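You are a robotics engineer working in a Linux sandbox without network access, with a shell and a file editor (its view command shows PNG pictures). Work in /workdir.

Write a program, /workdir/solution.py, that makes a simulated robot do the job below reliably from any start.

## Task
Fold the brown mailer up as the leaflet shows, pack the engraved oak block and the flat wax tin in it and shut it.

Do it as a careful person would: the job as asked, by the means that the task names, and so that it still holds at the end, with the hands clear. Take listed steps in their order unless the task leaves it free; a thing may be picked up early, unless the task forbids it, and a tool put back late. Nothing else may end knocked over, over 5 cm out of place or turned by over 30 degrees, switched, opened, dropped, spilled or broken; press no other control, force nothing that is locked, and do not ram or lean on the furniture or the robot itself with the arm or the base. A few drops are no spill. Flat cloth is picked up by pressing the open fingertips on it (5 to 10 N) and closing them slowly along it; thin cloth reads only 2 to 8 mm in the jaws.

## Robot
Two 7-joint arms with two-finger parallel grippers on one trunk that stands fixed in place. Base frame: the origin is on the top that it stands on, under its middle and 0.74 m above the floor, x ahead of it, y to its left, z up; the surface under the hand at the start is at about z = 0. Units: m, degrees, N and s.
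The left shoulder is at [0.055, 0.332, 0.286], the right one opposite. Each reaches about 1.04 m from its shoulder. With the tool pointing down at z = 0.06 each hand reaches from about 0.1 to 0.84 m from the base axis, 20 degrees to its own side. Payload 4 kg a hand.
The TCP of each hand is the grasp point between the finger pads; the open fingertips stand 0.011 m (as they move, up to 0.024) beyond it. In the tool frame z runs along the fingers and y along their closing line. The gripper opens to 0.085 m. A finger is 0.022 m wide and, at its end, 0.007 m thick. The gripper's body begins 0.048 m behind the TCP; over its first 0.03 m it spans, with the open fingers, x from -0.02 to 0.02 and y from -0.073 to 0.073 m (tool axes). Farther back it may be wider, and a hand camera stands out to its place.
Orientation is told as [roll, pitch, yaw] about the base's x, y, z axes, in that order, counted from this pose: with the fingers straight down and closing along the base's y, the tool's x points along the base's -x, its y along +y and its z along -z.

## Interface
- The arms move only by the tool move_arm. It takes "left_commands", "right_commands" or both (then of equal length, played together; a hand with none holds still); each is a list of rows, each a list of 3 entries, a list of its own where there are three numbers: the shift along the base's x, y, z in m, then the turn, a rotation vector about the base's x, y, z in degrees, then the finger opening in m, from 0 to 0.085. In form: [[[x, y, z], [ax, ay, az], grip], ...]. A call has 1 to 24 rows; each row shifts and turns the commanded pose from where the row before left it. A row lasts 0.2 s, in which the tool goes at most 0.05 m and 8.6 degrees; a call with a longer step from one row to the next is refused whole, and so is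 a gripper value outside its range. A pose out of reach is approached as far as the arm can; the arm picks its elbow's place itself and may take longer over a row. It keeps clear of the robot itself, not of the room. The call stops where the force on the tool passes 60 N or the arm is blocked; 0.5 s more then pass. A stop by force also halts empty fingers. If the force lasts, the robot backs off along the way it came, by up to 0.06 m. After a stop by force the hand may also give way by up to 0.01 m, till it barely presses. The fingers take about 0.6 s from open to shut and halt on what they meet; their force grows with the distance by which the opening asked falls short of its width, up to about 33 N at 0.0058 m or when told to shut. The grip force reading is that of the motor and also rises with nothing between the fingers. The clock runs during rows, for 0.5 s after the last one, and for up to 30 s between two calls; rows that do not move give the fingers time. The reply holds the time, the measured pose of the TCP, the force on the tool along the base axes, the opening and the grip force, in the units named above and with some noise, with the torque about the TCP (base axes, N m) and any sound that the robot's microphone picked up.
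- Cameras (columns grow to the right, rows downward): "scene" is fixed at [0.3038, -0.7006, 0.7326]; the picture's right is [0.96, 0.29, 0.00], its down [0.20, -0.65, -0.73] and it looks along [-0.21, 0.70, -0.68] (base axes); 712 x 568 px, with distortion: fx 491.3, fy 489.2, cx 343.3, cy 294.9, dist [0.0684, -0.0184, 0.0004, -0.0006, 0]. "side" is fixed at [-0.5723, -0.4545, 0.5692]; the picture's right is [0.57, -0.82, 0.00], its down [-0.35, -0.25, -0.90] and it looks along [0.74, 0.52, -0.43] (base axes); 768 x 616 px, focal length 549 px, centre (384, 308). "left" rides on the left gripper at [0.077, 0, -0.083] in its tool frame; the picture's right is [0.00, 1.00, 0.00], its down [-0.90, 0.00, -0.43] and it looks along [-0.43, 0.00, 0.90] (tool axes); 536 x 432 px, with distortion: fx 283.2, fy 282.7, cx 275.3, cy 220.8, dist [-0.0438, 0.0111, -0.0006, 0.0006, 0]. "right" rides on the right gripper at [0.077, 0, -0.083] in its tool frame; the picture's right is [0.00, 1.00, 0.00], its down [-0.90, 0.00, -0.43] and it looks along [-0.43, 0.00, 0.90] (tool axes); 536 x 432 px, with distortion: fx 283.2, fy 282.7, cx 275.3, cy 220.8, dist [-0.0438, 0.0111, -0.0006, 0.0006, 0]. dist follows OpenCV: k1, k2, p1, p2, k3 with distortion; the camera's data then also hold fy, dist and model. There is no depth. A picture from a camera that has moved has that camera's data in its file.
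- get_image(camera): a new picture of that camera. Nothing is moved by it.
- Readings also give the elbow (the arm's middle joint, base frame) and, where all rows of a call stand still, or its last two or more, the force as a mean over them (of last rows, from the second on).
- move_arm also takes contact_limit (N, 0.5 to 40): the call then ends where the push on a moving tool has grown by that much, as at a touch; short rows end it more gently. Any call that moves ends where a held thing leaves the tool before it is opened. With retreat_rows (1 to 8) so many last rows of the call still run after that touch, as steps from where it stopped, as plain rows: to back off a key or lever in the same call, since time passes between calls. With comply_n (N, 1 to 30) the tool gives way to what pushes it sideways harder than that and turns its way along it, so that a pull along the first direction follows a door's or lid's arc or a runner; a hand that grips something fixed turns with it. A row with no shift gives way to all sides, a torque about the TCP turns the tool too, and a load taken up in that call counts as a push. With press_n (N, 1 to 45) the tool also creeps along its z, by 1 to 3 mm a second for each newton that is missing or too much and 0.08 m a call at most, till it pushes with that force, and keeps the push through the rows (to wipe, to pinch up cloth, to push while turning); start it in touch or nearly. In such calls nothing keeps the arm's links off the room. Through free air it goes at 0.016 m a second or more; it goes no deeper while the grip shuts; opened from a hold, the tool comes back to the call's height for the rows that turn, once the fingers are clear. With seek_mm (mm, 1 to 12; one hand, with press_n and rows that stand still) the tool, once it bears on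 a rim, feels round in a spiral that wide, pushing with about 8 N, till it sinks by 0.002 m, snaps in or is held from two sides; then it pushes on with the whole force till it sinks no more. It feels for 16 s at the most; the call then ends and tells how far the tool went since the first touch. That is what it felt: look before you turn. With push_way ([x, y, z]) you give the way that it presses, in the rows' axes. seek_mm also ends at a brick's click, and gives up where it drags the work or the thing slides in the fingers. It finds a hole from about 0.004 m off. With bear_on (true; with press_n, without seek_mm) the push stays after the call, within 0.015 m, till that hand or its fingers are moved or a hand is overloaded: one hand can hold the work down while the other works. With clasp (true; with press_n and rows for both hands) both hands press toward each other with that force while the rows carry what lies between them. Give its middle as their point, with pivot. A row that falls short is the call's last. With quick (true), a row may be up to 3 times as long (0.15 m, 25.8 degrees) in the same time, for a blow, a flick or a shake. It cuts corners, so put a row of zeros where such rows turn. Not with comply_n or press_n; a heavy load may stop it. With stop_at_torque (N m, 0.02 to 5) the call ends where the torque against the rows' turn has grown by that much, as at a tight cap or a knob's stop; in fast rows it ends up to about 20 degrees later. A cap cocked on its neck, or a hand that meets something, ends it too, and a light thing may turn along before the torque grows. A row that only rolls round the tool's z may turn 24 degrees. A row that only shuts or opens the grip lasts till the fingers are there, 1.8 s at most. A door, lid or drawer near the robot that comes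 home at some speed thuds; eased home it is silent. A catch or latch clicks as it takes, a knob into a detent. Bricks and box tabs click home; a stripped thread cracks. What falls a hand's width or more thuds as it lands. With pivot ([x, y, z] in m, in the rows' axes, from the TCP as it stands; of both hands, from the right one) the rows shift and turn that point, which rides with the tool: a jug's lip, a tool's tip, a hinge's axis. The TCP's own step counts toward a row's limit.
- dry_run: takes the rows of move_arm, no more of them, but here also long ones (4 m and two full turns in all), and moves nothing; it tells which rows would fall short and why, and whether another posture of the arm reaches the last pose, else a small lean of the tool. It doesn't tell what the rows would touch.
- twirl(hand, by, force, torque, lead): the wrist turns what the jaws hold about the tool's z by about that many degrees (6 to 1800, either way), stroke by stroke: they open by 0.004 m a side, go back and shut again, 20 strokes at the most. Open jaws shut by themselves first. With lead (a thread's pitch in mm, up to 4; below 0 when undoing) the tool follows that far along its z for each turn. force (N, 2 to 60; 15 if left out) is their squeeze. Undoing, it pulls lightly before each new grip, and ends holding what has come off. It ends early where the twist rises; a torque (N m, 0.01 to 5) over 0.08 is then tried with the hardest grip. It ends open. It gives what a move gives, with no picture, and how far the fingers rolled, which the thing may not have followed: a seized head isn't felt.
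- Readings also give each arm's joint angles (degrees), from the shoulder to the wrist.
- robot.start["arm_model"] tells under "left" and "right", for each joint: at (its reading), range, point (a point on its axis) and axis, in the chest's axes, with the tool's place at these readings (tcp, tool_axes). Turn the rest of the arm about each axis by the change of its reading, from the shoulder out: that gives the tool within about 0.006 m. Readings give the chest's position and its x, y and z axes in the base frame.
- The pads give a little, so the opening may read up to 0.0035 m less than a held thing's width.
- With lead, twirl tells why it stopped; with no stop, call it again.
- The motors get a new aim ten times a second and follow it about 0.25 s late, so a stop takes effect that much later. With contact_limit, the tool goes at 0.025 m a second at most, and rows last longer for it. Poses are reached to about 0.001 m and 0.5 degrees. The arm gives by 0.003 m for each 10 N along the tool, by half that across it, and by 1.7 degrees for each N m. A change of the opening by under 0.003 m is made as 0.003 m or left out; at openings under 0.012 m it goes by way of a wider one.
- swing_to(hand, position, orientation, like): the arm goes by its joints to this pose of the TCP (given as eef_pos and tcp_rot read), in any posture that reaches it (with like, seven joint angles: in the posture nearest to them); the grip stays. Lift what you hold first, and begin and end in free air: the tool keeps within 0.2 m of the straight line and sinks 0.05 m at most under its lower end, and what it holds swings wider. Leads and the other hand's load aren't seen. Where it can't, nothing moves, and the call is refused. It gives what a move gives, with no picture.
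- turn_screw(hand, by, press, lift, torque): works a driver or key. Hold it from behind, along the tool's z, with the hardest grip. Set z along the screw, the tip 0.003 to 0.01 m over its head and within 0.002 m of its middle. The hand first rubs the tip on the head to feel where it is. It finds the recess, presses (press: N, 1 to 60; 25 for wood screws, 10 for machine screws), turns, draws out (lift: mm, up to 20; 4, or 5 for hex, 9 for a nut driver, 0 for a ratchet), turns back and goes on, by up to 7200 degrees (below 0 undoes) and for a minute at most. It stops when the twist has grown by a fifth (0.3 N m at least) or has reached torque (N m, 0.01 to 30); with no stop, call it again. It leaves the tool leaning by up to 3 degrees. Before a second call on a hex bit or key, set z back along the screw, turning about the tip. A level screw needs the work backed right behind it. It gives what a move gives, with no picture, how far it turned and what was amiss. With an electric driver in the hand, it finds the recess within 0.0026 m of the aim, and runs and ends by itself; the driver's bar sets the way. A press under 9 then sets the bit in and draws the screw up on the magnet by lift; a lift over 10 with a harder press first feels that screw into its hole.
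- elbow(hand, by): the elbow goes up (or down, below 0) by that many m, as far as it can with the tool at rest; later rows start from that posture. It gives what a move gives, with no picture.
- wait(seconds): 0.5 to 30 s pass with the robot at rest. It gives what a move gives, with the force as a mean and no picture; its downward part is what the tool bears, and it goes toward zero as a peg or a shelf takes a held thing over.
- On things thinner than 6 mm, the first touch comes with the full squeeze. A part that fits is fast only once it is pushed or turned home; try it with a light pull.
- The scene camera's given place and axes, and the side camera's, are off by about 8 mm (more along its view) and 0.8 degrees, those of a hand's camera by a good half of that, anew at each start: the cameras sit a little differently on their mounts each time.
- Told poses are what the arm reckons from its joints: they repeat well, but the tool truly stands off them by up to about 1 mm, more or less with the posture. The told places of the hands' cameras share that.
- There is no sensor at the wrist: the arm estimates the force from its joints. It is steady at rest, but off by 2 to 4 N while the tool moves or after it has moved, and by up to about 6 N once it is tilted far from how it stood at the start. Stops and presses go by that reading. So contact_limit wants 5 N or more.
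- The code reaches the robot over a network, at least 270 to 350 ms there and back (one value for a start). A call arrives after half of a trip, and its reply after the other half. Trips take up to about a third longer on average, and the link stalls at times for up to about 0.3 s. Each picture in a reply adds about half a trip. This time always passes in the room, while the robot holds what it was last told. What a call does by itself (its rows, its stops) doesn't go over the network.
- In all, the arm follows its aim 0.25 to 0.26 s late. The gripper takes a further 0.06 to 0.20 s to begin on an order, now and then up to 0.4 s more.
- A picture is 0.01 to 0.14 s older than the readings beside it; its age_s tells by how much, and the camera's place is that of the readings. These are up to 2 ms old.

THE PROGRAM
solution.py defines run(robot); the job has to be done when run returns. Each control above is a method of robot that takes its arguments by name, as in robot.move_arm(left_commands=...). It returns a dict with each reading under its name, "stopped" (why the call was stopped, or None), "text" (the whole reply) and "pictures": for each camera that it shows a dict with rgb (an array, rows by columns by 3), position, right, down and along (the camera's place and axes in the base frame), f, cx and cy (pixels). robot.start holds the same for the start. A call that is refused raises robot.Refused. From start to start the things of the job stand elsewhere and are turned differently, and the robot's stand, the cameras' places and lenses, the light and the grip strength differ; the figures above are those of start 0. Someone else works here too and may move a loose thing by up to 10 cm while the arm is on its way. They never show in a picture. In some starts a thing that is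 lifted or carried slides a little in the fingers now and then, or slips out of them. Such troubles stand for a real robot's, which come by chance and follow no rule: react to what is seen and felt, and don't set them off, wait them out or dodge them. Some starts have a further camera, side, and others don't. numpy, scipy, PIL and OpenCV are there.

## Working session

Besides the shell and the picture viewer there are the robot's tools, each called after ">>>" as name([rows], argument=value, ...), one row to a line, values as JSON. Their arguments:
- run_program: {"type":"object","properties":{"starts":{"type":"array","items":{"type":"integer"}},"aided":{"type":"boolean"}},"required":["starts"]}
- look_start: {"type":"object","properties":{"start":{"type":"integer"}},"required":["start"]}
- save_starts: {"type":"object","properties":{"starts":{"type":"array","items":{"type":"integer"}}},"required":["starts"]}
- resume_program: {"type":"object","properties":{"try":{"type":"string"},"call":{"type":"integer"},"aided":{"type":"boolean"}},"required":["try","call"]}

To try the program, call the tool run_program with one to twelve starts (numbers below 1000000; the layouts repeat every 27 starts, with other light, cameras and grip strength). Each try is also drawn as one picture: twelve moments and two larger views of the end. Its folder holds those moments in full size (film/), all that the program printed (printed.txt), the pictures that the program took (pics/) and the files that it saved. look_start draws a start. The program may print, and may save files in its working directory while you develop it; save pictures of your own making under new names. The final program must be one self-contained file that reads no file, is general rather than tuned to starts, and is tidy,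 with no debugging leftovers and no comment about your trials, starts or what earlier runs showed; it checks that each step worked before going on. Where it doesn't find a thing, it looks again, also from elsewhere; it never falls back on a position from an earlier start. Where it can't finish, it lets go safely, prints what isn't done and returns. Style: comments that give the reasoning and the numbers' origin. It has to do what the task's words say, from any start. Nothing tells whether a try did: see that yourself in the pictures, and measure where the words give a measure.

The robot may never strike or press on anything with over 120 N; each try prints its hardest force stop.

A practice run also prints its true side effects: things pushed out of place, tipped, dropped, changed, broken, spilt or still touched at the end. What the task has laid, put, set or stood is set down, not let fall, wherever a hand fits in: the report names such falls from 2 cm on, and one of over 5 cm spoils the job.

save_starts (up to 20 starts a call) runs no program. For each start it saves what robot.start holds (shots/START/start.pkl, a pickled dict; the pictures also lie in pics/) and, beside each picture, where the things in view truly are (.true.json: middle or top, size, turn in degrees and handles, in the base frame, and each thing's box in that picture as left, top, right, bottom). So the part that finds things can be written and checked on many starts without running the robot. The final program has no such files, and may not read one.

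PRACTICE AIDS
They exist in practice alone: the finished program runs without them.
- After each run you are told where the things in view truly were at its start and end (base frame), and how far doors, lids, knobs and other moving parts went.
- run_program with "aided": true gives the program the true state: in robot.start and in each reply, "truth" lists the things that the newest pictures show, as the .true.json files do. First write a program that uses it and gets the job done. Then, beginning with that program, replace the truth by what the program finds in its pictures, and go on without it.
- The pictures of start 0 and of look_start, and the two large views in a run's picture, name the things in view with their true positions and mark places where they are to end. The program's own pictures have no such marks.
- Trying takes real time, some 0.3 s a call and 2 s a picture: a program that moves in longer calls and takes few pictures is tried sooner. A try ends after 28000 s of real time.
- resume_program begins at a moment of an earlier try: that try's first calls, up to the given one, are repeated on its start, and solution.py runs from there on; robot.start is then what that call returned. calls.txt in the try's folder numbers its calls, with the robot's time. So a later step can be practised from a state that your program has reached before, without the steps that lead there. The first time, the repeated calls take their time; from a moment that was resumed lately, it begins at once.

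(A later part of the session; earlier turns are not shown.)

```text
truly, parts that move: brown mailer right lid wing turns from 90 (shut) to 0 (open) degrees: 0 at the start, -0.2 to 105.9 on the way, 89.1 at the end; brown mailer tuck flap turns from 90 (shut) to 0 (open) degrees: -0 at the start, -0 to 111.1 on the way, 90.6 at the end; brown mailer lid turns from 90 (shut) to 0 (open) degrees: -0 at the start, -87.4 to 105.1 on the way, 89.1 at the end; brown mailer right back ear turns from 90 (shut) to 0 (open) degrees: 0 at the start, -77.4 to 142.7 on the way, 89.6 at the end; brown mailer back wall turns from 90 (shut) to 0 (open) degrees: -0 at the start, -0.8 to 161.9 on the way, 91.1 at the end; brown mailer left lid wing turns from 90 (shut) to 0 (open) degrees: 0 at the start, -1.4 to 103.8 on the way, 89.1 at the end; brown mailer left back ear turns from 90 (shut) to 0 (open) degrees: 0 at the start, -77.4 to 146.2 on the way, 89.6 at the end; brown mailer right outer wall turns from 90 (shut) to 0 (open) degrees: 0 at the start, -1.4 to 90.4 on the way, 89.6 at the end
Trying to raise the back wall: the lid did not come up.
The mailer is folded, packed and shut.

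start 820: the program ran to its end; ended at 1275 s after 456 calls; force stops 0; side effects: none; picture: runs/106_start820/film.png
truly, at the start (base frame, m): brown mailer middle [0.205, -0.094, 0.002], turned 63.0 degrees; engraved oak block middle [0.194, -0.449, 0.01], turned -10.0 degrees; brown mailer inside top [0.201, -0.092, 0.003], turned 63.0 degrees; flat wax tin middle [0.151, 0.205, 0.01], turned -43.0 degrees; brown mailer right front ear middle [0.346, -0.023, 0.002], turned to -0.0 degrees (shut 90.0, open 0.0); brown mailer right outer wall middle [0.267, 0.028, 0.002], turned to 0.0 degrees (shut 90.0, open 0.0); brown mailer right wall top middle [0.283, 0.061, 0.002], turned to 0.0 degrees (shut 90.0, open 0.0); brown mailer right inner wall middle [0.3, 0.093, 0.002], turned to 0.0 degrees (shut 90.0, open 0.0); brown mailer front wall middle [0.289, -0.137, 0.002], turned to 0.0 degrees (shut 90.0, open 0.0); brown mailer right back ear middle [0.179, 0.062, 0.002], turned to 0.0 degrees (shut 90.0, open 0.0); brown mailer back wall middle [0.12, -0.051, 0.002], turned to -0.0 degrees (shut 90.0, open 0.0); brown mailer left front ear middle [0.23, -0.25, 0.002], turned to -0.0 degrees (shut 90.0, open 0.0); brown mailer right lid wing middle [0.089, 0.096, 0.002], turned to 0.0 degrees (shut 90.0, open 0.0); brown mailer left outer wall middle [0.143, -0.216, 0.002], turned to 0.0 degrees (shut 90.0, open 0.0); brown mailer lid middle [0.037, -0.009, 0.002], turned to -0.0 degrees (shut 90.0, open 0.0); brown mailer left wall top middle [0.126, -0.249, 0.002], turned to 0.0 degrees (shut 90.0, open 0.0)
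truly, at the end (base frame, m): brown mailer middle [0.21, 0.02, 0.002], turned -90.0 degrees; engraved oak block middle [0.218, -0.009, 0.013], turned -180.0 degrees; brown mailer inside top [0.214, 0.02, 0.003], turned -90.0 degrees; flat wax tin middle [0.205, 0.058, 0.013], turned -178.0 degrees; brown mailer left wall top middle [0.21, 0.12, 0.069], turned to 89.5 degrees (shut 90.0, open 0.0); brown mailer right wall top middle [0.21, -0.08, 0.069], turned to 87.9 degrees (shut 90.0, open 0.0); brown mailer left back ear middle [0.243, 0.12, 0.033], turned to 89.6 degrees (shut 90.0, open 0.0); brown mailer left lid wing middle [0.21, 0.112, 0.043], turned to 89.1 degrees (shut 90.0, open 0.0); brown mailer left outer wall middle [0.21, 0.124, 0.035], turned to 89.6 degrees (shut 90.0, open 0.0); brown mailer left inner wall middle [0.21, 0.116, 0.036], turned to 89.9 degrees (shut 90.0, open 0.0); brown mailer right back ear middle [0.243, -0.08, 0.033], turned to 89.6 degrees (shut 90.0, open 0.0); brown mailer left front ear middle [0.175, 0.12, 0.034], turned to 89.5 degrees (shut 90.0, open 0.0); brown mailer right lid wing middle [0.21, -0.072, 0.043], turned to 89.1 degrees (shut 90.0, open 0.0); brown mailer right outer wall middle [0.21, -0.084, 0.035], turned to 89.6 degrees (shut 90.0, open 0.0); brown mailer right inner wall middle [0.21, -0.076, 0.036], turned to 91.5 degrees (shut 90.0, open 0.0); brown mailer lid middle [0.21, 0.02, 0.068], turned to 89.5 degrees (shut 90.0, open 0.0)
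truly, parts that move: brown mailer right front ear turns from 90 (shut) to 0 (open) degrees: -0 at the start, -0 to 143.9 on the way, 89.5 at the end; brown mailer right outer wall turns from 90 (shut) to 0 (open) degrees: 0 at the start, -1.3 to 90.4 on the way, 89.6 at the end; brown mailer right wall top turns from 90 (shut) to 0 (open) degrees: 0 at the start, 0 to 90.9 on the way, 87.9 at the end; brown mailer right inner wall turns from 90 (shut) to 0 (open) degrees: 0 at the start, 0 to 110.2 on the way, 91.5 at the end; brown mailer front wall turns from 90 (shut) to 0 (open) degrees: 0 at the start, 0 to 129.5 on the way, 89.3 at the end; brown mailer right back ear turns from 90 (shut) to 0 (open) degrees: 0 at the start, -76.9 to 143 on the way, 89.6 at the end; brown mailer back wall turns from 90 (shut) to 0 (open) degrees: -0 at the start, -0.6 to 161.9 on the way, 91 at the end; brown mailer left front ear turns from 90 (shut) to 0 (open) degrees: -0 at the start, -0 to 144.7 on the way, 89.5 at the end
The mailer is folded, packed and shut.

start 821: the program ran to its end; ended at 1540 s after 524 calls; force stops 0; side effects: none; picture: runs/106_start821/film.png
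truly, at the start (base frame, m): brown mailer middle [0.145, -0.119, 0.002], turned -105.0 degrees; engraved oak block middle [0.335, 0.081, 0.01], turned 127.0 degrees; brown mailer inside top [0.148, -0.12, 0.003], turned -105.0 degrees; flat wax tin middle [0.059, -0.544, 0.01], turned 21.0 degrees; mailer leaflet middle [0.392, -0.576, 0.133], turned -96.0 degrees; brown mailer left lid wing middle [0.358, -0.055, 0.002], turned to 0.0 degrees (shut 90.0, open 0.0); brown mailer left back ear middle [0.268, -0.02, 0.002], turned to 0.0 degrees (shut 90.0, open 0.0); brown mailer right lid wing middle [0.297, -0.281, 0.002], turned to 0.0 degrees (shut 90.0, open 0.0); brown mailer lid middle [0.326, -0.168, 0.002], turned to -0.0 degrees (shut 90.0, open 0.0); brown mailer tuck flap middle [0.413, -0.191, 0.002], turned to -0.0 degrees (shut 90.0, open 0.0); brown mailer back wall middle [0.236, -0.143, 0.002], turned to -0.0 degrees (shut 90.0, open 0.0); brown mailer left outer wall middle [0.18, 0.014, 0.002], turned to 0.0 degrees (shut 90.0, open 0.0); brown mailer left wall top middle [0.19, 0.049, 0.002], turned to 0.0 degrees (shut 90.0, open 0.0); brown mailer left inner wall middle [0.199, 0.084, 0.002], turned to 0.0 degrees (shut 90.0, open 0.0); brown mailer right back ear middle [0.202, -0.266, 0.002], turned to 0.0 degrees (shut 90.0, open 0.0); brown mailer left front ear middle [0.087, 0.029, 0.002], turned to -0.0 degrees (shut 90.0, open 0.0)
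truly, at the end (base frame, m): brown mailer middle [0.214, 0.019, 0.002], turned -90.0 degrees; engraved oak block middle [0.221, -0.008, 0.013], turned 0.0 degrees; brown mailer inside top [0.218, 0.019, 0.003], turned -90.0 degrees; flat wax tin middle [0.211, 0.059, 0.013], turned -65.0 degrees; brown mailer left wall top middle [0.214, 0.119, 0.069], turned to 89.6 degrees (shut 90.0, open 0.0); brown mailer right wall top middle [0.214, -0.082, 0.069], turned to 81.3 degrees (shut 90.0, open 0.0); brown mailer left back ear middle [0.247, 0.119, 0.033], turned to 89.6 degrees (shut 90.0, open 0.0); brown mailer left lid wing middle [0.214, 0.111, 0.043], turned to 89.1 degrees (shut 90.0, open 0.0); brown mailer left outer wall middle [0.214, 0.122, 0.035], turned to 89.6 degrees (shut 90.0, open 0.0); brown mailer left inner wall middle [0.214, 0.115, 0.036], turned to 89.8 degrees (shut 90.0, open 0.0); brown mailer right back ear middle [0.247, -0.081, 0.033], turned to 89.6 degrees (shut 90.0, open 0.0); brown mailer left front ear middle [0.179, 0.119, 0.034], turned to 89.5 degrees (shut 90.0, open 0.0); brown mailer right lid wing middle [0.214, -0.074, 0.043], turned to 89.1 degrees (shut 90.0, open 0.0); brown mailer right outer wall middle [0.214, -0.085, 0.035], turned to 89.6 degrees (shut 90.0, open 0.0); brown mailer right inner wall middle [0.214, -0.078, 0.037], turned to 98.0 degrees (shut 90.0, open 0.0); brown mailer lid middle [0.214, 0.019, 0.068], turned to 89.7 degrees (shut 90.0, open 0.0)
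truly, parts that move: brown mailer left lid wing turns from 90 (shut) to 0 (open) degrees: 0 at the start, -1.1 to 105.7 on the way, 89.1 at the end; brown mailer left back ear turns from 90 (shut) to 0 (open) degrees: 0 at the start, -77.7 to 144.4 on the way, 89.6 at the end; brown mailer right lid wing turns from 90 (shut) to 0 (open) degrees: 0 at the start, -0.4 to 104 on the way, 89.1 at the end; brown mailer lid turns from 90 (shut) to 0 (open) degrees: -0 at the start, -87.3 to 106.7 on the way, 89.7 at the end; brown mailer tuck flap turns from 90 (shut) to 0 (open) degrees: -0 at the start, -0.7 to 110.4 on the way, 90 at the end; brown mailer back wall turns from 90 (shut) to 0 (open) degrees: -0 at the start, -0.8 to 161.9 on the way, 91 at the end; brown mailer left outer wall turns from 90 (shut) to 0 (open) degrees: 0 at the start, 0 to 90.4 on the way, 89.6 at the end; brown mailer left wall top turns from 90 (shut) to 0 (open) degrees: 0 at the start, 0 to 98.6 on the way, 89.6 at the end
Trying to pack the tin: the tin is not in the fingers.
The mailer is folded, packed and shut.

start 822: the program ran to its end; ended at 1541 s after 553 calls; force stops 0; side effects: none; picture: runs/106_start822/film.png
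truly, at the start (base frame, m): brown mailer middle [0.194, 0.127, 0.002], turned -113.0 degrees; engraved oak block middle [0.276, 0.426, 0.01], turned 70.0 degrees; brown mailer inside top [0.198, 0.125, 0.003], turned -113.0 degrees; flat wax tin middle [0.243, -0.129, 0.01], turned -27.0 degrees; brown mailer lid middle [0.368, 0.053, 0.002], turned to -0.0 degrees (shut 90.0, open 0.0); brown mailer tuck flap middle [0.45, 0.017, 0.002], turned to -0.0 degrees (shut 90.0, open 0.0); brown mailer back wall middle [0.282, 0.089, 0.002], turned to -0.0 degrees (shut 90.0, open 0.0); brown mailer right lid wing middle [0.322, -0.055, 0.002], turned to 0.0 degrees (shut 90.0, open 0.0); brown mailer left lid wing middle [0.414, 0.16, 0.002], turned to 0.0 degrees (shut 90.0, open 0.0); brown mailer right back ear middle [0.23, -0.027, 0.002], turned to 0.0 degrees (shut 90.0, open 0.0); brown mailer left back ear middle [0.331, 0.207, 0.002], turned to 0.0 degrees (shut 90.0, open 0.0); brown mailer right outer wall middle [0.141, 0.001, 0.002], turned to 0.0 degrees (shut 90.0, open 0.0); brown mailer left outer wall middle [0.248, 0.253, 0.002], turned to 0.0 degrees (shut 90.0, open 0.0); brown mailer right wall top middle [0.126, -0.033, 0.002], turned to 0.0 degrees (shut 90.0, open 0.0); brown mailer left wall top middle [0.263, 0.287, 0.002], turned to 0.0 degrees (shut 90.0, open 0.0); brown mailer right inner wall middle [0.112, -0.066, 0.002], turned to 0.0 degrees (shut 90.0, open 0.0)
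truly, at the end (base frame, m): brown mailer middle [0.213, 0.02, 0.002], turned -90.0 degrees; engraved oak block middle [0.221, -0.008, 0.013], turned 0.0 degrees; brown mailer inside top [0.217, 0.02, 0.003], turned -90.0 degrees; mailer leaflet middle [0.441, -0.326, 0.133], turned -96.0 degrees; brown mailer left wall top middle [0.212, 0.12, 0.069], turned to 87.9 degrees (shut 90.0, open 0.0); brown mailer right wall top middle [0.213, -0.081, 0.069], turned to 82.3 degrees (shut 90.0, open 0.0); brown mailer left back ear middle [0.246, 0.12, 0.033], turned to 89.6 degrees (shut 90.0, open 0.0); brown mailer left lid wing middle [0.213, 0.112, 0.043], turned to 89.1 degrees (shut 90.0, open 0.0); brown mailer left outer wall middle [0.212, 0.123, 0.035], turned to 89.6 degrees (shut 90.0, open 0.0); brown mailer left inner wall middle [0.212, 0.116, 0.036], turned to 91.5 degrees (shut 90.0, open 0.0); brown mailer right back ear middle [0.247, -0.08, 0.033], turned to 89.6 degrees (shut 90.0, open 0.0); brown mailer left front ear middle [0.178, 0.119, 0.034], turned to 89.5 degrees (shut 90.0, open 0.0); brown mailer right lid wing middle [0.213, -0.073, 0.043], turned to 89.1 degrees (shut 90.0, open 0.0); brown mailer right outer wall middle [0.213, -0.084, 0.035], turned to 89.6 degrees (shut 90.0, open 0.0); brown mailer right inner wall middle [0.213, -0.077, 0.036], turned to 97.0 degrees (shut 90.0, open 0.0); brown mailer lid middle [0.213, 0.02, 0.068], turned to 89.9 degrees (shut 90.0, open 0.0)
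truly, parts that move: brown mailer lid turns from 90 (shut) to 0 (open) degrees: -0 at the start, -87.1 to 107.2 on the way, 89.9 at the end; brown mailer tuck flap turns from 90 (shut) to 0 (open) degrees: -0 at the start, -0.7 to 113.4 on the way, 89.7 at the end; brown mailer back wall turns from 90 (shut) to 0 (open) degrees: -0 at the start, -0.8 to 162 on the way, 91 at the end; brown mailer right lid wing turns from 90 (shut) to 0 (open) degrees: 0 at the start, 0 to 104.2 on the way, 89.1 at the end; brown mailer left lid wing turns from 90 (shut) to 0 (open) degrees: 0 at the start, -1.3 to 105.1 on the way, 89.1 at the end; brown mailer right back ear turns from 90 (shut) to 0 (open) degrees: 0 at the start, -77.8 to 144.3 on the way, 89.6 at the end; brown mailer left back ear turns from 90 (shut) to 0 (open) degrees: 0 at the start, -77.8 to 146 on the way, 89.6 at the end; brown mailer right outer wall turns from 90 (shut) to 0 (open) degrees: 0 at the start, -1.2 to 90.4 on the way, 89.6 at the end
Trying to move the block and the tin out of the way: the block is not in the fingers.
Trying to roll the right wall over: a pose is out of reach.
Trying to pack the block: the block is not in the fingers.
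The mailer is folded, packed and shut.

start 825: the program ran to its end; ended at 1232 s after 439 calls; force stops 0; side effects: none; picture: runs/106_start825/film.png
truly, at the start (base frame, m): brown mailer middle [0.207, -0.083, 0.002], turned 102.0 degrees; engraved oak block middle [0.185, -0.56, 0.01], turned -154.0 degrees; brown mailer inside top [0.204, -0.084, 0.003], turned 102.0 degrees; flat wax tin middle [0.036, 0.155, 0.01], turned 46.0 degrees; brown mailer front wall middle [0.3, -0.064, 0.002], turned to 0.0 degrees (shut 90.0, open 0.0); brown mailer left front ear middle [0.325, -0.189, 0.002], turned to -0.0 degrees (shut 90.0, open 0.0); brown mailer right front ear middle [0.273, 0.06, 0.002], turned to -0.0 degrees (shut 90.0, open 0.0)
truly, at the end (base frame, m): brown mailer middle [0.209, 0.02, 0.002], turned -90.0 degrees; engraved oak block middle [0.218, -0.008, 0.013], turned 0.0 degrees; brown mailer inside top [0.213, 0.02, 0.003], turned -90.0 degrees; flat wax tin middle [0.205, 0.061, 0.013], turned -89.0 degrees; brown mailer left wall top middle [0.21, 0.12, 0.069], turned to 90.0 degrees (shut 90.0, open 0.0); brown mailer right wall top middle [0.209, -0.08, 0.069], turned to 87.6 degrees (shut 90.0, open 0.0); brown mailer left back ear middle [0.243, 0.12, 0.033], turned to 89.6 degrees (shut 90.0, open 0.0); brown mailer left lid wing middle [0.21, 0.113, 0.042], turned to 89.1 degrees (shut 90.0, open 0.0); brown mailer left outer wall middle [0.21, 0.124, 0.035], turned to 89.6 degrees (shut 90.0, open 0.0); brown mailer left inner wall middle [0.21, 0.117, 0.036], turned to 89.4 degrees (shut 90.0, open 0.0); brown mailer right back ear middle [0.242, -0.08, 0.033], turned to 89.6 degrees (shut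 90.0, open 0.0); brown mailer left front ear middle [0.175, 0.12, 0.034], turned to 89.5 degrees (shut 90.0, open 0.0); brown mailer right lid wing middle [0.209, -0.072, 0.042], turned to 89.1 degrees (shut 90.0, open 0.0); brown mailer right outer wall middle [0.209, -0.083, 0.035], turned to 89.6 degrees (shut 90.0, open 0.0); brown mailer right inner wall middle [0.209, -0.076, 0.036], turned to 91.8 degrees (shut 90.0, open 0.0); brown mailer lid middle [0.21, 0.02, 0.067], turned to 90.2 degrees (shut 90.0, open 0.0)
truly, parts that move: brown mailer front wall turns from 90 (shut) to 0 (open) degrees: 0 at the start, 0 to 129.3 on the way, 89.4 at the end; brown mailer left front ear turns from 90 (shut) to 0 (open) degrees: -0 at the start, -0 to 142.3 on the way, 89.5 at the end; brown mailer right front ear turns from 90 (shut) to 0 (open) degrees: -0 at the start, -0 to 145.1 on the way, 89.5 at the end; brown mailer right wall top turns from 90 (shut) to 0 (open) degrees: 0 at the start, 0 to 89.5 on the way, 87.6 at the end; brown mailer right inner wall turns from 90 (shut) to 0 (open) degrees: 0 at the start, 0 to 109.7 on the way, 91.8 at the end; brown mailer right outer wall turns from 90 (shut) to 0 (open) degrees: 0 at the start, -0.9 to 90.4 on the way, 89.6 at the end; brown mailer left outer wall turns from 90 (shut) to 0 (open) degrees: 0 at the start, 0 to 90.4 on the way, 89.6 at the end; brown mailer left wall top turns from 90 (shut) to 0 (open) degrees: 0 at the start, 0 to 98.2 on the way, 90 at the end
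The mailer is folded, packed and shut.

start 826: the program ran to its end; ended at 1208 s after 441 calls; force stops 0; side effects: none; picture: runs/106_start826/film.png
truly, at the start (base frame, m): brown mailer middle [0.153, 0.132, 0.002], turned -76.0 degrees; engraved oak block middle [0.171, 0.568, 0.01], turned -43.0 degrees; brown mailer inside top [0.157, 0.133, 0.003], turned -76.0 degrees; flat wax tin middle [0.023, -0.103, 0.01], turned 105.0 degrees; brown mailer right lid wing middle [0.365, 0.065, 0.002], turned to 0.0 degrees (shut 90.0, open 0.0); brown mailer right back ear middle [0.275, 0.031, 0.002], turned to 0.0 degrees (shut 90.0, open 0.0); brown mailer lid middle [0.336, 0.178, 0.002], turned to -0.0 degrees (shut 90.0, open 0.0); brown mailer tuck flap middle [0.423, 0.2, 0.002], turned to -0.0 degrees (shut 90.0, open 0.0); brown mailer back wall middle [0.246, 0.155, 0.002], turned to -0.0 degrees (shut 90.0, open 0.0); brown mailer right outer wall middle [0.187, -0.001, 0.002], turned to 0.0 degrees (shut 90.0, open 0.0); brown mailer right wall top middle [0.196, -0.036, 0.002], turned to 0.0 degrees (shut 90.0, open 0.0); brown mailer right inner wall middle [0.204, -0.072, 0.002], turned to 0.0 degrees (shut 90.0, open 0.0); brown mailer left lid wing middle [0.308, 0.292, 0.002], turned to 0.0 degrees (shut 90.0, open 0.0); brown mailer left back ear middle [0.213, 0.279, 0.002], turned to 0.0 degrees (shut 90.0, open 0.0); brown mailer right front ear middle [0.093, -0.014, 0.002], turned to -0.0 degrees (shut 90.0, open 0.0); mailer leaflet middle [0.433, -0.311, 0.133], turned -96.0 degrees
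truly, at the end (base frame, m): brown mailer middle [0.207, 0.02, 0.002], turned -90.0 degrees; engraved oak block middle [0.216, -0.009, 0.013], turned 0.0 degrees; flat wax tin middle [0.201, 0.057, 0.013], turned -31.0 degrees; mailer leaflet middle [0.433, -0.311, 0.133], turned -96.0 degrees; brown mailer left wall top middle [0.206, 0.12, 0.069], turned to 88.4 degrees (shut 90.0, open 0.0); brown mailer right wall top middle [0.207, -0.08, 0.069], turned to 84.4 degrees (shut 90.0, open 0.0); brown mailer left back ear middle [0.24, 0.121, 0.033], turned to 89.6 degrees (shut 90.0, open 0.0); brown mailer left lid wing middle [0.206, 0.113, 0.043], turned to 89.1 degrees (shut 90.0, open 0.0); brown mailer left outer wall middle [0.206, 0.124, 0.035], turned to 89.6 degrees (shut 90.0, open 0.0); brown mailer left inner wall middle [0.206, 0.117, 0.036], turned to 91.0 degrees (shut 90.0, open 0.0); brown mailer left front ear middle [0.172, 0.12, 0.034], turned to 89.5 degrees (shut 90.0, open 0.0); brown mailer right lid wing middle [0.207, -0.072, 0.043], turned to 89.1 degrees (shut 90.0, open 0.0); brown mailer right outer wall middle [0.207, -0.083, 0.035], turned to 89.6 degrees (shut 90.0, open 0.0); brown mailer right inner wall middle [0.207, -0.076, 0.036], turned to 94.9 degrees (shut 90.0, open 0.0); brown mailer lid middle [0.207, 0.02, 0.068], turned to 89.5 degrees (shut 90.0, open 0.0); brown mailer right front ear middle [0.173, -0.08, 0.034], turned to 89.5 degrees (shut 90.0, open 0.0)
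truly, parts that move: brown mailer right lid wing turns from 90 (shut) to 0 (open) degrees: 0 at the start, 0 to 105 on the way, 89.1 at the end; brown mailer right back ear turns from 90 (shut) to 0 (open) degrees: 0 at the start, -77.1 to 143.5 on the way, 89.6 at the end; brown mailer lid turns from 90 (shut) to 0 (open) degrees: -0 at the start, -87.9 to 105 on the way, 89.5 at the end; brown mailer tuck flap turns from 90 (shut) to 0 (open) degrees: -0 at the start, -0 to 113 on the way, 90.2 at the end; brown mailer back wall turns from 90 (shut) to 0 (open) degrees: -0 at the start, -0.7 to 161.9 on the way, 91 at the end; brown mailer right outer wall turns from 90 (shut) to 0 (open) degrees: 0 at the start, -0.8 to 90.4 on the way, 89.6 at the end; brown mailer right wall top turns from 90 (shut) to 0 (open) degrees: 0 at the start, 0 to 87.4 on the way, 84.4 at the end; brown mailer right inner wall turns from 90 (shut) to 0 (open) degrees: 0 at the start, 0 to 112.3 on the way, 94.9 at the end
The mailer is folded, packed and shut.

start 828: the program ran to its end; ended at 1271 s after 455 calls; force stops 0; side effects: none; picture: runs/106_start828/film.png
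truly, at the start (base frame, m): brown mailer middle [0.213, 0.086, 0.002], turned -98.0 degrees; engraved oak block middle [0.358, 0.3, 0.01], turned 38.0 degrees; brown mailer inside top [0.217, 0.086, 0.003], turned -98.0 degrees; flat wax tin middle [0.078, -0.214, 0.01], turned -113.0 degrees; brown mailer right lid wing middle [0.384, -0.055, 0.002], turned to 0.0 degrees (shut 90.0, open 0.0); brown mailer lid middle [0.4, 0.061, 0.002], turned to -0.0 degrees (shut 90.0, open 0.0); brown mailer right back ear middle [0.289, -0.053, 0.002], turned to 0.0 degrees (shut 90.0, open 0.0); brown mailer back wall middle [0.307, 0.074, 0.002], turned to -0.0 degrees (shut 90.0, open 0.0); brown mailer tuck flap middle [0.489, 0.049, 0.002], turned to -0.0 degrees (shut 90.0, open 0.0); brown mailer right outer wall middle [0.194, -0.049, 0.002], turned to 0.0 degrees (shut 90.0, open 0.0); brown mailer left lid wing middle [0.416, 0.177, 0.002], turned to 0.0 degrees (shut 90.0, open 0.0); brown mailer right wall top middle [0.189, -0.086, 0.002], turned to 0.0 degrees (shut 90.0, open 0.0); brown mailer left back ear middle [0.323, 0.2, 0.002], turned to 0.0 degrees (shut 90.0, open 0.0); brown mailer right inner wall middle [0.185, -0.122, 0.002], turned to 0.0 degrees (shut 90.0, open 0.0); mailer leaflet middle [0.43, -0.322, 0.133], turned -99.0 degrees; brown mailer left inner wall middle [0.241, 0.295, 0.002], turned to 0.0 degrees (shut 90.0, open 0.0)
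truly, at the end (base frame, m): brown mailer middle [0.211, 0.019, 0.002], turned -89.0 degrees; engraved oak block middle [0.219, -0.01, 0.013], turned -179.0 degrees; brown mailer inside top [0.215, 0.019, 0.003], turned -89.0 degrees; flat wax tin middle [0.205, 0.056, 0.013], turned 9.0 degrees; mailer leaflet middle [0.43, -0.322, 0.133], turned -99.0 degrees; brown mailer left wall top middle [0.209, 0.119, 0.069], turned to 88.1 degrees (shut 90.0, open 0.0); brown mailer right wall top middle [0.212, -0.081, 0.069], turned to 81.1 degrees (shut 90.0, open 0.0); brown mailer left back ear middle [0.243, 0.119, 0.033], turned to 89.6 degrees (shut 90.0, open 0.0); brown mailer left lid wing middle [0.21, 0.111, 0.043], turned to 89.1 degrees (shut 90.0, open 0.0); brown mailer left outer wall middle [0.209, 0.122, 0.035], turned to 89.6 degrees (shut 90.0, open 0.0); brown mailer left inner wall middle [0.209, 0.115, 0.036], turned to 91.2 degrees (shut 90.0, open 0.0); brown mailer right back ear middle [0.245, -0.081, 0.033], turned to 89.6 degrees (shut 90.0, open 0.0); brown mailer left front ear middle [0.175, 0.118, 0.034], turned to 89.5 degrees (shut 90.0, open 0.0); brown mailer right lid wing middle [0.212, -0.074, 0.043], turned to 89.1 degrees (shut 90.0, open 0.0); brown mailer right outer wall middle [0.212, -0.085, 0.035], turned to 89.7 degrees (shut 90.0, open 0.0); brown mailer right inner wall middle [0.212, -0.078, 0.037], turned to 98.2 degrees (shut 90.0, open 0.0)
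truly, parts that move: brown mailer right lid wing turns from 90 (shut) to 0 (open) degrees: 0 at the start, 0 to 106.2 on the way, 89.1 at the end; brown mailer lid turns from 90 (shut) to 0 (open) degrees: -0 at the start, -88 to 107.2 on the way, 89.7 at the end; brown mailer right back ear turns from 90 (shut) to 0 (open) degrees: 0 at the start, -77.6 to 143.5 on the way, 89.6 at the end; brown mailer back wall turns from 90 (shut) to 0 (open) degrees: -0 at the start, -0.8 to 162 on the way, 90.9 at the end; brown mailer tuck flap turns from 90 (shut) to 0 (open) degrees: -0 at the start, -0.6 to 114.8 on the way, 90 at the end; brown mailer right outer wall turns from 90 (shut) to 0 (open) degrees: 0 at the start, 0 to 90.4 on the way, 89.7 at the end; brown mailer left lid wing turns from 90 (shut) to 0 (open) degrees: 0 at the start, -0.9 to 103.7 on the way, 89.1 at the end; brown mailer right wall top turns from 90 (shut) to 0 (open) degrees: 0 at the start, 0 to 85.4 on the way, 81.1 at the end
The mailer is folded, packed and shut.

start 829: the program ran to its end; ended at 1259 s after 453 calls; force stops 0; side effects: none; picture: runs/106_start829/film.png
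truly, at the start (base frame, m): brown mailer middle [0.2, 0.126, 0.002], turned -65.0 degrees; engraved oak block middle [0.181, 0.427, 0.01], turned 92.0 degrees; brown mailer inside top [0.204, 0.128, 0.003], turned -65.0 degrees; flat wax tin middle [0.14, -0.21, 0.01], turned -27.0 degrees; brown mailer right back ear middle [0.339, 0.05, 0.002], turned to 0.0 degrees (shut 90.0, open 0.0); brown mailer right lid wing middle [0.421, 0.1, 0.002], turned to 0.0 degrees (shut 90.0, open 0.0); brown mailer right wall top middle [0.273, -0.031, 0.002], turned to 0.0 degrees (shut 90.0, open 0.0); brown mailer right outer wall middle [0.258, 0.002, 0.002], turned to 0.0 degrees (shut 90.0, open 0.0); brown mailer right inner wall middle [0.288, -0.064, 0.002], turned to 0.0 degrees (shut 90.0, open 0.0); brown mailer back wall middle [0.286, 0.166, 0.002], turned to -0.0 degrees (shut 90.0, open 0.0); brown mailer lid middle [0.371, 0.206, 0.002], turned to -0.0 degrees (shut 90.0, open 0.0); brown mailer right front ear middle [0.169, -0.029, 0.002], turned to -0.0 degrees (shut 90.0, open 0.0); brown mailer tuck flap middle [0.453, 0.243, 0.002], turned to -0.0 degrees (shut 90.0, open 0.0); brown mailer left lid wing middle [0.323, 0.312, 0.002], turned to 0.0 degrees (shut 90.0, open 0.0); brown mailer front wall middle [0.114, 0.087, 0.002], turned to 0.0 degrees (shut 90.0, open 0.0); brown mailer left back ear middle [0.232, 0.281, 0.002], turned to 0.0 degrees (shut 90.0, open 0.0)
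truly, at the end (base frame, m): brown mailer middle [0.209, 0.021, 0.002], turned -88.0 degrees; engraved oak block middle [0.217, -0.004, 0.013], turned -178.0 degrees; brown mailer inside top [0.213, 0.022, 0.003], turned -88.0 degrees; flat wax tin middle [0.202, 0.059, 0.013], turned 154.0 degrees; mailer leaflet middle [0.441, -0.326, 0.133], turned -96.0 degrees; brown mailer left wall top middle [0.206, 0.122, 0.068], turned to 91.1 degrees (shut 90.0, open 0.0); brown mailer right wall top middle [0.212, -0.079, 0.069], turned to 89.1 degrees (shut 90.0, open 0.0); brown mailer left back ear middle [0.24, 0.122, 0.033], turned to 89.6 degrees (shut 90.0, open 0.0); brown mailer left lid wing middle [0.206, 0.114, 0.043], turned to 89.1 degrees (shut 90.0, open 0.0); brown mailer left outer wall middle [0.206, 0.125, 0.035], turned to 89.6 degrees (shut 90.0, open 0.0); brown mailer left inner wall middle [0.206, 0.118, 0.035], turned to 88.3 degrees (shut 90.0, open 0.0); brown mailer right back ear middle [0.245, -0.078, 0.033], turned to 89.6 degrees (shut 90.0, open 0.0); brown mailer left front ear middle [0.172, 0.121, 0.034], turned to 89.5 degrees (shut 90.0, open 0.0); brown mailer right lid wing middle [0.211, -0.071, 0.043], turned to 89.1 degrees (shut 90.0, open 0.0); brown mailer right outer wall middle [0.212, -0.082, 0.035], turned to 89.6 degrees (shut 90.0, open 0.0); brown mailer right inner wall middle [0.212, -0.075, 0.036], turned to 90.3 degrees (shut 90.0, open 0.0)
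truly, parts that move: brown mailer right back ear turns from 90 (shut) to 0 (open) degrees: 0 at the start, -77.3 to 147.8 on the way, 89.6 at the end; brown mailer right lid wing turns from 90 (shut) to 0 (open) degrees: 0 at the start, 0 to 104.9 on the way, 89.1 at the end; brown mailer right wall top turns from 90 (shut) to 0 (open) degrees: 0 at the start, 0 to 91 on the way, 89.1 at the end; brown mailer right outer wall turns from 90 (shut) to 0 (open) degrees: 0 at the start, -0.9 to 90.4 on the way, 89.6 at the end; brown mailer right inner wall turns from 90 (shut) to 0 (open) degrees: 0 at the start, 0 to 103.2 on the way, 90.3 at the end; brown mailer back wall turns from 90 (shut) to 0 (open) degrees: -0 at the start, -0.7 to 161.9 on the way, 91.1 at the end; brown mailer lid turns from 90 (shut) to 0 (open) degrees: -0 at the start, -87.3 to 107.1 on the way, 89.1 at the end; brown mailer right front ear turns from 90 (shut) to 0 (open) degrees: -0 at the start, -0 to 145 on the way, 89.5 at the end
The mailer is folded, packed and shut.

start 830: the program ran to its end; ended at 1343 s after 475 calls; force stops 0; side effects: none; picture: runs/106_start830/film.png
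truly, at the start (base frame, m): brown mailer middle [0.11, 0.161, 0.002], turned -91.0 degrees; engraved oak block middle [0.249, 0.489, 0.01], turned -36.0 degrees; brown mailer inside top [0.114, 0.161, 0.003], turned -91.0 degrees; flat wax tin middle [0.119, -0.15, 0.01], turned -69.0 degrees; brown mailer right lid wing middle [0.297, 0.041, 0.002], turned to 0.0 degrees (shut 90.0, open 0.0); brown mailer tuck flap middle [0.388, 0.156, 0.002], turned to -0.0 degrees (shut 90.0, open 0.0); brown mailer lid middle [0.298, 0.158, 0.002], turned to -0.0 degrees (shut 90.0, open 0.0); brown mailer right back ear middle [0.201, 0.032, 0.002], turned to 0.0 degrees (shut 90.0, open 0.0); mailer leaflet middle [0.405, -0.27, 0.133], turned -97.0 degrees; brown mailer back wall middle [0.205, 0.159, 0.002], turned to -0.0 degrees (shut 90.0, open 0.0); brown mailer right outer wall middle [0.107, 0.024, 0.002], turned to 0.0 degrees (shut 90.0, open 0.0); brown mailer right wall top middle [0.107, -0.013, 0.002], turned to 0.0 degrees (shut 90.0, open 0.0); brown mailer left lid wing middle [0.301, 0.275, 0.002], turned to 0.0 degrees (shut 90.0, open 0.0); brown mailer right inner wall middle [0.106, -0.049, 0.002], turned to 0.0 degrees (shut 90.0, open 0.0); brown mailer left back ear middle [0.206, 0.287, 0.002], turned to 0.0 degrees (shut 90.0, open 0.0)
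truly, at the end (base frame, m): brown mailer middle [0.204, 0.021, 0.002], turned -90.0 degrees; engraved oak block middle [0.211, -0.009, 0.013], turned 179.0 degrees; brown mailer inside top [0.208, 0.021, 0.003], turned -90.0 degrees; flat wax tin middle [0.198, 0.058, 0.013], turned 65.0 degrees; mailer leaflet middle [0.41, -0.27, 0.133], turned -97.0 degrees; brown mailer left wall top middle [0.203, 0.121, 0.069], turned to 90.5 degrees (shut 90.0, open 0.0); brown mailer right wall top middle [0.205, -0.079, 0.069], turned to 88.4 degrees (shut 90.0, open 0.0); brown mailer left back ear middle [0.236, 0.121, 0.033], turned to 89.6 degrees (shut 90.0, open 0.0); brown mailer left lid wing middle [0.203, 0.113, 0.042], turned to 89.1 degrees (shut 90.0, open 0.0); brown mailer left outer wall middle [0.203, 0.124, 0.035], turned to 89.6 degrees (shut 90.0, open 0.0); brown mailer left inner wall middle [0.203, 0.117, 0.035], turned to 88.9 degrees (shut 90.0, open 0.0); brown mailer right back ear middle [0.238, -0.079, 0.033], turned to 89.6 degrees (shut 90.0, open 0.0); brown mailer left front ear middle [0.169, 0.121, 0.034], turned to 89.5 degrees (shut 90.0, open 0.0); brown mailer right lid wing middle [0.205, -0.072, 0.042], turned to 89.1 degrees (shut 90.0, open 0.0); brown mailer right outer wall middle [0.205, -0.083, 0.035], turned to 89.6 degrees (shut 90.0, open 0.0); brown mailer right inner wall middle [0.204, -0.076, 0.036], turned to 90.9 degrees (shut 90.0, open 0.0)
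truly, parts that move: brown mailer right lid wing turns from 90 (shut) to 0 (open) degrees: 0 at the start, -0.1 to 105.7 on the way, 89.1 at the end; brown mailer tuck flap turns from 90 (shut) to 0 (open) degrees: -0 at the start, -0 to 114.8 on the way, 89.6 at the end; brown mailer lid turns from 90 (shut) to 0 (open) degrees: -0 at the start, -88.2 to 104.6 on the way, 90.1 at the end; brown mailer right back ear turns from 90 (shut) to 0 (open) degrees: 0 at the start, -77.6 to 145.6 on the way, 89.6 at the end; brown mailer back wall turns from 90 (shut) to 0 (open) degrees: -0 at the start, -0.8 to 162 on the way, 90.9 at the end; brown mailer right outer wall turns from 90 (shut) to 0 (open) degrees: 0 at the start, -0.5 to 90.4 on the way, 89.6 at the end; brown mailer right wall top turns from 90 (shut) to 0 (open) degrees: 0 at the start, 0 to 98 on the way, 88.4 at the end; brown mailer left lid wing turns from 90 (shut) to 0 (open) degrees: 0 at the start, -1.3 to 103.9 on the way, 89.1 at the end
The mailer is folded, packed and shut.

start 831: the program ran to its end; ended at 1439 s after 519 calls; force stops 0; side effects: none; picture: runs/106_start831/film.png
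truly, at the start (base frame, m): brown mailer middle [0.12, -0.135, 0.002], turned 87.0 degrees; engraved oak block middle [0.221, -0.455, 0.01], turned -53.0 degrees; brown mailer inside top [0.116, -0.135, 0.003], turned 87.0 degrees; flat wax tin middle [0.212, 0.301, 0.01], turned -107.0 degrees; brown mailer right front ear middle [0.221, -0.014, 0.002], turned to -0.0 degrees (shut 90.0, open 0.0); brown mailer front wall middle [0.214, -0.141, 0.002], turned to 0.0 degrees (shut 90.0, open 0.0); brown mailer right outer wall middle [0.128, 0.002, 0.002], turned to 0.0 degrees (shut 90.0, open 0.0); brown mailer right wall top middle [0.13, 0.038, 0.002], turned to 0.0 degrees (shut 90.0, open 0.0); brown mailer right inner wall middle [0.133, 0.075, 0.002], turned to 0.0 degrees (shut 90.0, open 0.0); brown mailer left front ear middle [0.206, -0.268, 0.002], turned to -0.0 degrees (shut 90.0, open 0.0); brown mailer right back ear middle [0.034, -0.002, 0.002], turned to 0.0 degrees (shut 90.0, open 0.0); brown mailer left inner wall middle [0.107, -0.345, 0.002], turned to 0.0 degrees (shut 90.0, open 0.0); brown mailer back wall middle [0.025, -0.129, 0.002], turned to -0.0 degrees (shut 90.0, open 0.0); brown mailer left outer wall middle [0.112, -0.272, 0.002], turned to 0.0 degrees (shut 90.0, open 0.0)
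truly, at the end (base frame, m): brown mailer middle [0.212, 0.02, 0.002], turned -90.0 degrees; engraved oak block middle [0.218, -0.006, 0.013], turned 180.0 degrees; brown mailer inside top [0.216, 0.02, 0.003], turned -90.0 degrees; flat wax tin middle [0.212, 0.062, 0.013], turned 113.0 degrees; brown mailer left wall top middle [0.213, 0.12, 0.068], turned to 92.3 degrees (shut 90.0, open 0.0); brown mailer right wall top middle [0.211, -0.081, 0.069], turned to 87.7 degrees (shut 90.0, open 0.0); brown mailer left back ear middle [0.246, 0.119, 0.033], turned to 89.6 degrees (shut 90.0, open 0.0); brown mailer left lid wing middle [0.213, 0.112, 0.043], turned to 89.1 degrees (shut 90.0, open 0.0); brown mailer left outer wall middle [0.213, 0.123, 0.035], turned to 89.6 degrees (shut 90.0, open 0.0); brown mailer left inner wall middle [0.213, 0.116, 0.035], turned to 87.0 degrees (shut 90.0, open 0.0); brown mailer right back ear middle [0.245, -0.081, 0.033], turned to 89.6 degrees (shut 90.0, open 0.0); brown mailer left front ear middle [0.179, 0.12, 0.034], turned to 89.5 degrees (shut 90.0, open 0.0); brown mailer right lid wing middle [0.212, -0.073, 0.043], turned to 89.1 degrees (shut 90.0, open 0.0); brown mailer right outer wall middle [0.211, -0.084, 0.035], turned to 89.6 degrees (shut 90.0, open 0.0); brown mailer right inner wall middle [0.211, -0.077, 0.036], turned to 91.7 degrees (shut 90.0, open 0.0); brown mailer lid middle [0.213, 0.02, 0.068], turned to 89.8 degrees (shut 90.0, open 0.0)
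truly, parts that move: brown mailer right front ear turns from 90 (shut) to 0 (open) degrees: -0 at the start, -0 to 143.7 on the way, 89.5 at the end; brown mailer front wall turns from 90 (shut) to 0 (open) degrees: 0 at the start, 0 to 130.8 on the way, 89.3 at the end; brown mailer right outer wall turns from 90 (shut) to 0 (open) degrees: 0 at the start, -1 to 90.4 on the way, 89.6 at the end; brown mailer right wall top turns from 90 (shut) to 0 (open) degrees: 0 at the start, 0 to 89.8 on the way, 87.7 at the end; brown mailer right inner wall turns from 90 (shut) to 0 (open) degrees: 0 at the start, 0 to 105.7 on the way, 91.7 at the end; brown mailer left front ear turns from 90 (shut) to 0 (open) degrees: -0 at the start, -0 to 144.9 on the way, 89.5 at the end; brown mailer right back ear turns from 90 (shut) to 0 (open) degrees: 0 at the start, -77.3 to 144 on the way, 89.6 at the end; brown mailer left inner wall turns from 90 (shut) to 0 (open) degrees: 0 at the start, 0 to 106.9 on the way, 87 at the end
Trying to move the block and the tin out of the way: the tin is not in the fingers.
The mailer is folded, packed and shut.
```

```bash
cd /workdir && cat ends.py; python3 ends.py 106 -6; ls runs/106_start822/pics | tail -50 | tr '\n' ' '; cat lg.sh; ls -d runs/*/log.txt | tail -5
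```

```text
"""ends.py RUN : hand pictures before the lid comes down and at the end, for every try of a run"""
import sys,glob,cv2,numpy as np
tiles=[]
for d in sorted(glob.glob(f'/workdir/runs/{sys.argv[1]}_*')):
    L=sorted(glob.glob(d+'/pics/*left.png')+glob.glob(d+'/pics/*left.jpg'))
    row=[]
    for f in (L[int(sys.argv[2]) if len(sys.argv)>2 else -5],L[-1]):
        im=cv2.resize(cv2.imread(f),(322,259)); cv2.putText(im,d.split('start')[-1]+' '+f.split('/')[-1][:3],(3,16),0,0.55,(0,255,255),2); row.append(im)
    tiles.append(np.hstack(row))
while len(tiles)%3: tiles.append(0*tiles[0])
cv2.imwrite('/tmp/ends.png',np.vstack([np.hstack(tiles[i:i+3]) for i in range(0,len(tiles),3)]))
466_left.json 466_left.png 477_right.json 477_right.png 478_left.json 478_left.png 484_left.json 484_left.png 492_left.json 492_left.png 501_left.json 501_left.png 502_right.json 502_right.png 518_left.json 518_left.png 519_right.json 519_right.png 523_right.json 523_right.png 524_left.json 524_left.png 530_left.json 530_left.png 543_left.json 543_left.png 545_left.json 545_left.png 555_left.json 555_left.png 563_left.json 563_left.png 564_right.json 564_right.png 569_left.json 569_left.png 570_right.json 570_right.png 584_left.json 584_left.png 585_right.json 585_right.png 588_left.json 588_left.png 589_right.json 589_right.png 611_left.json 611_left.png 612_right.json 612_right.png #!/bin/bash
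# lg.sh RUN : short digest
for d in /workdir/runs/$1_*; do echo "## $(basename $d) $(tail -1 $d/log.txt)"; grep -v "^ *$" $d/printed.txt | cut -c1-200 | head -8; awk '/^==/{h=$0} /!!|GAVE|Traceback/{print h " :: " $0} /force \{/{ if (match($0,/[45][0-9]\.[0-9 ]\]/)) print h " :: " $0}' $d/log.txt | cut -c1-190 | head -8; done
runs/095_start154/log.txt
runs/096_start146/log.txt
runs/097_start146/log.txt
runs/098_start146/log.txt
runs/099_start146/log.txt
```

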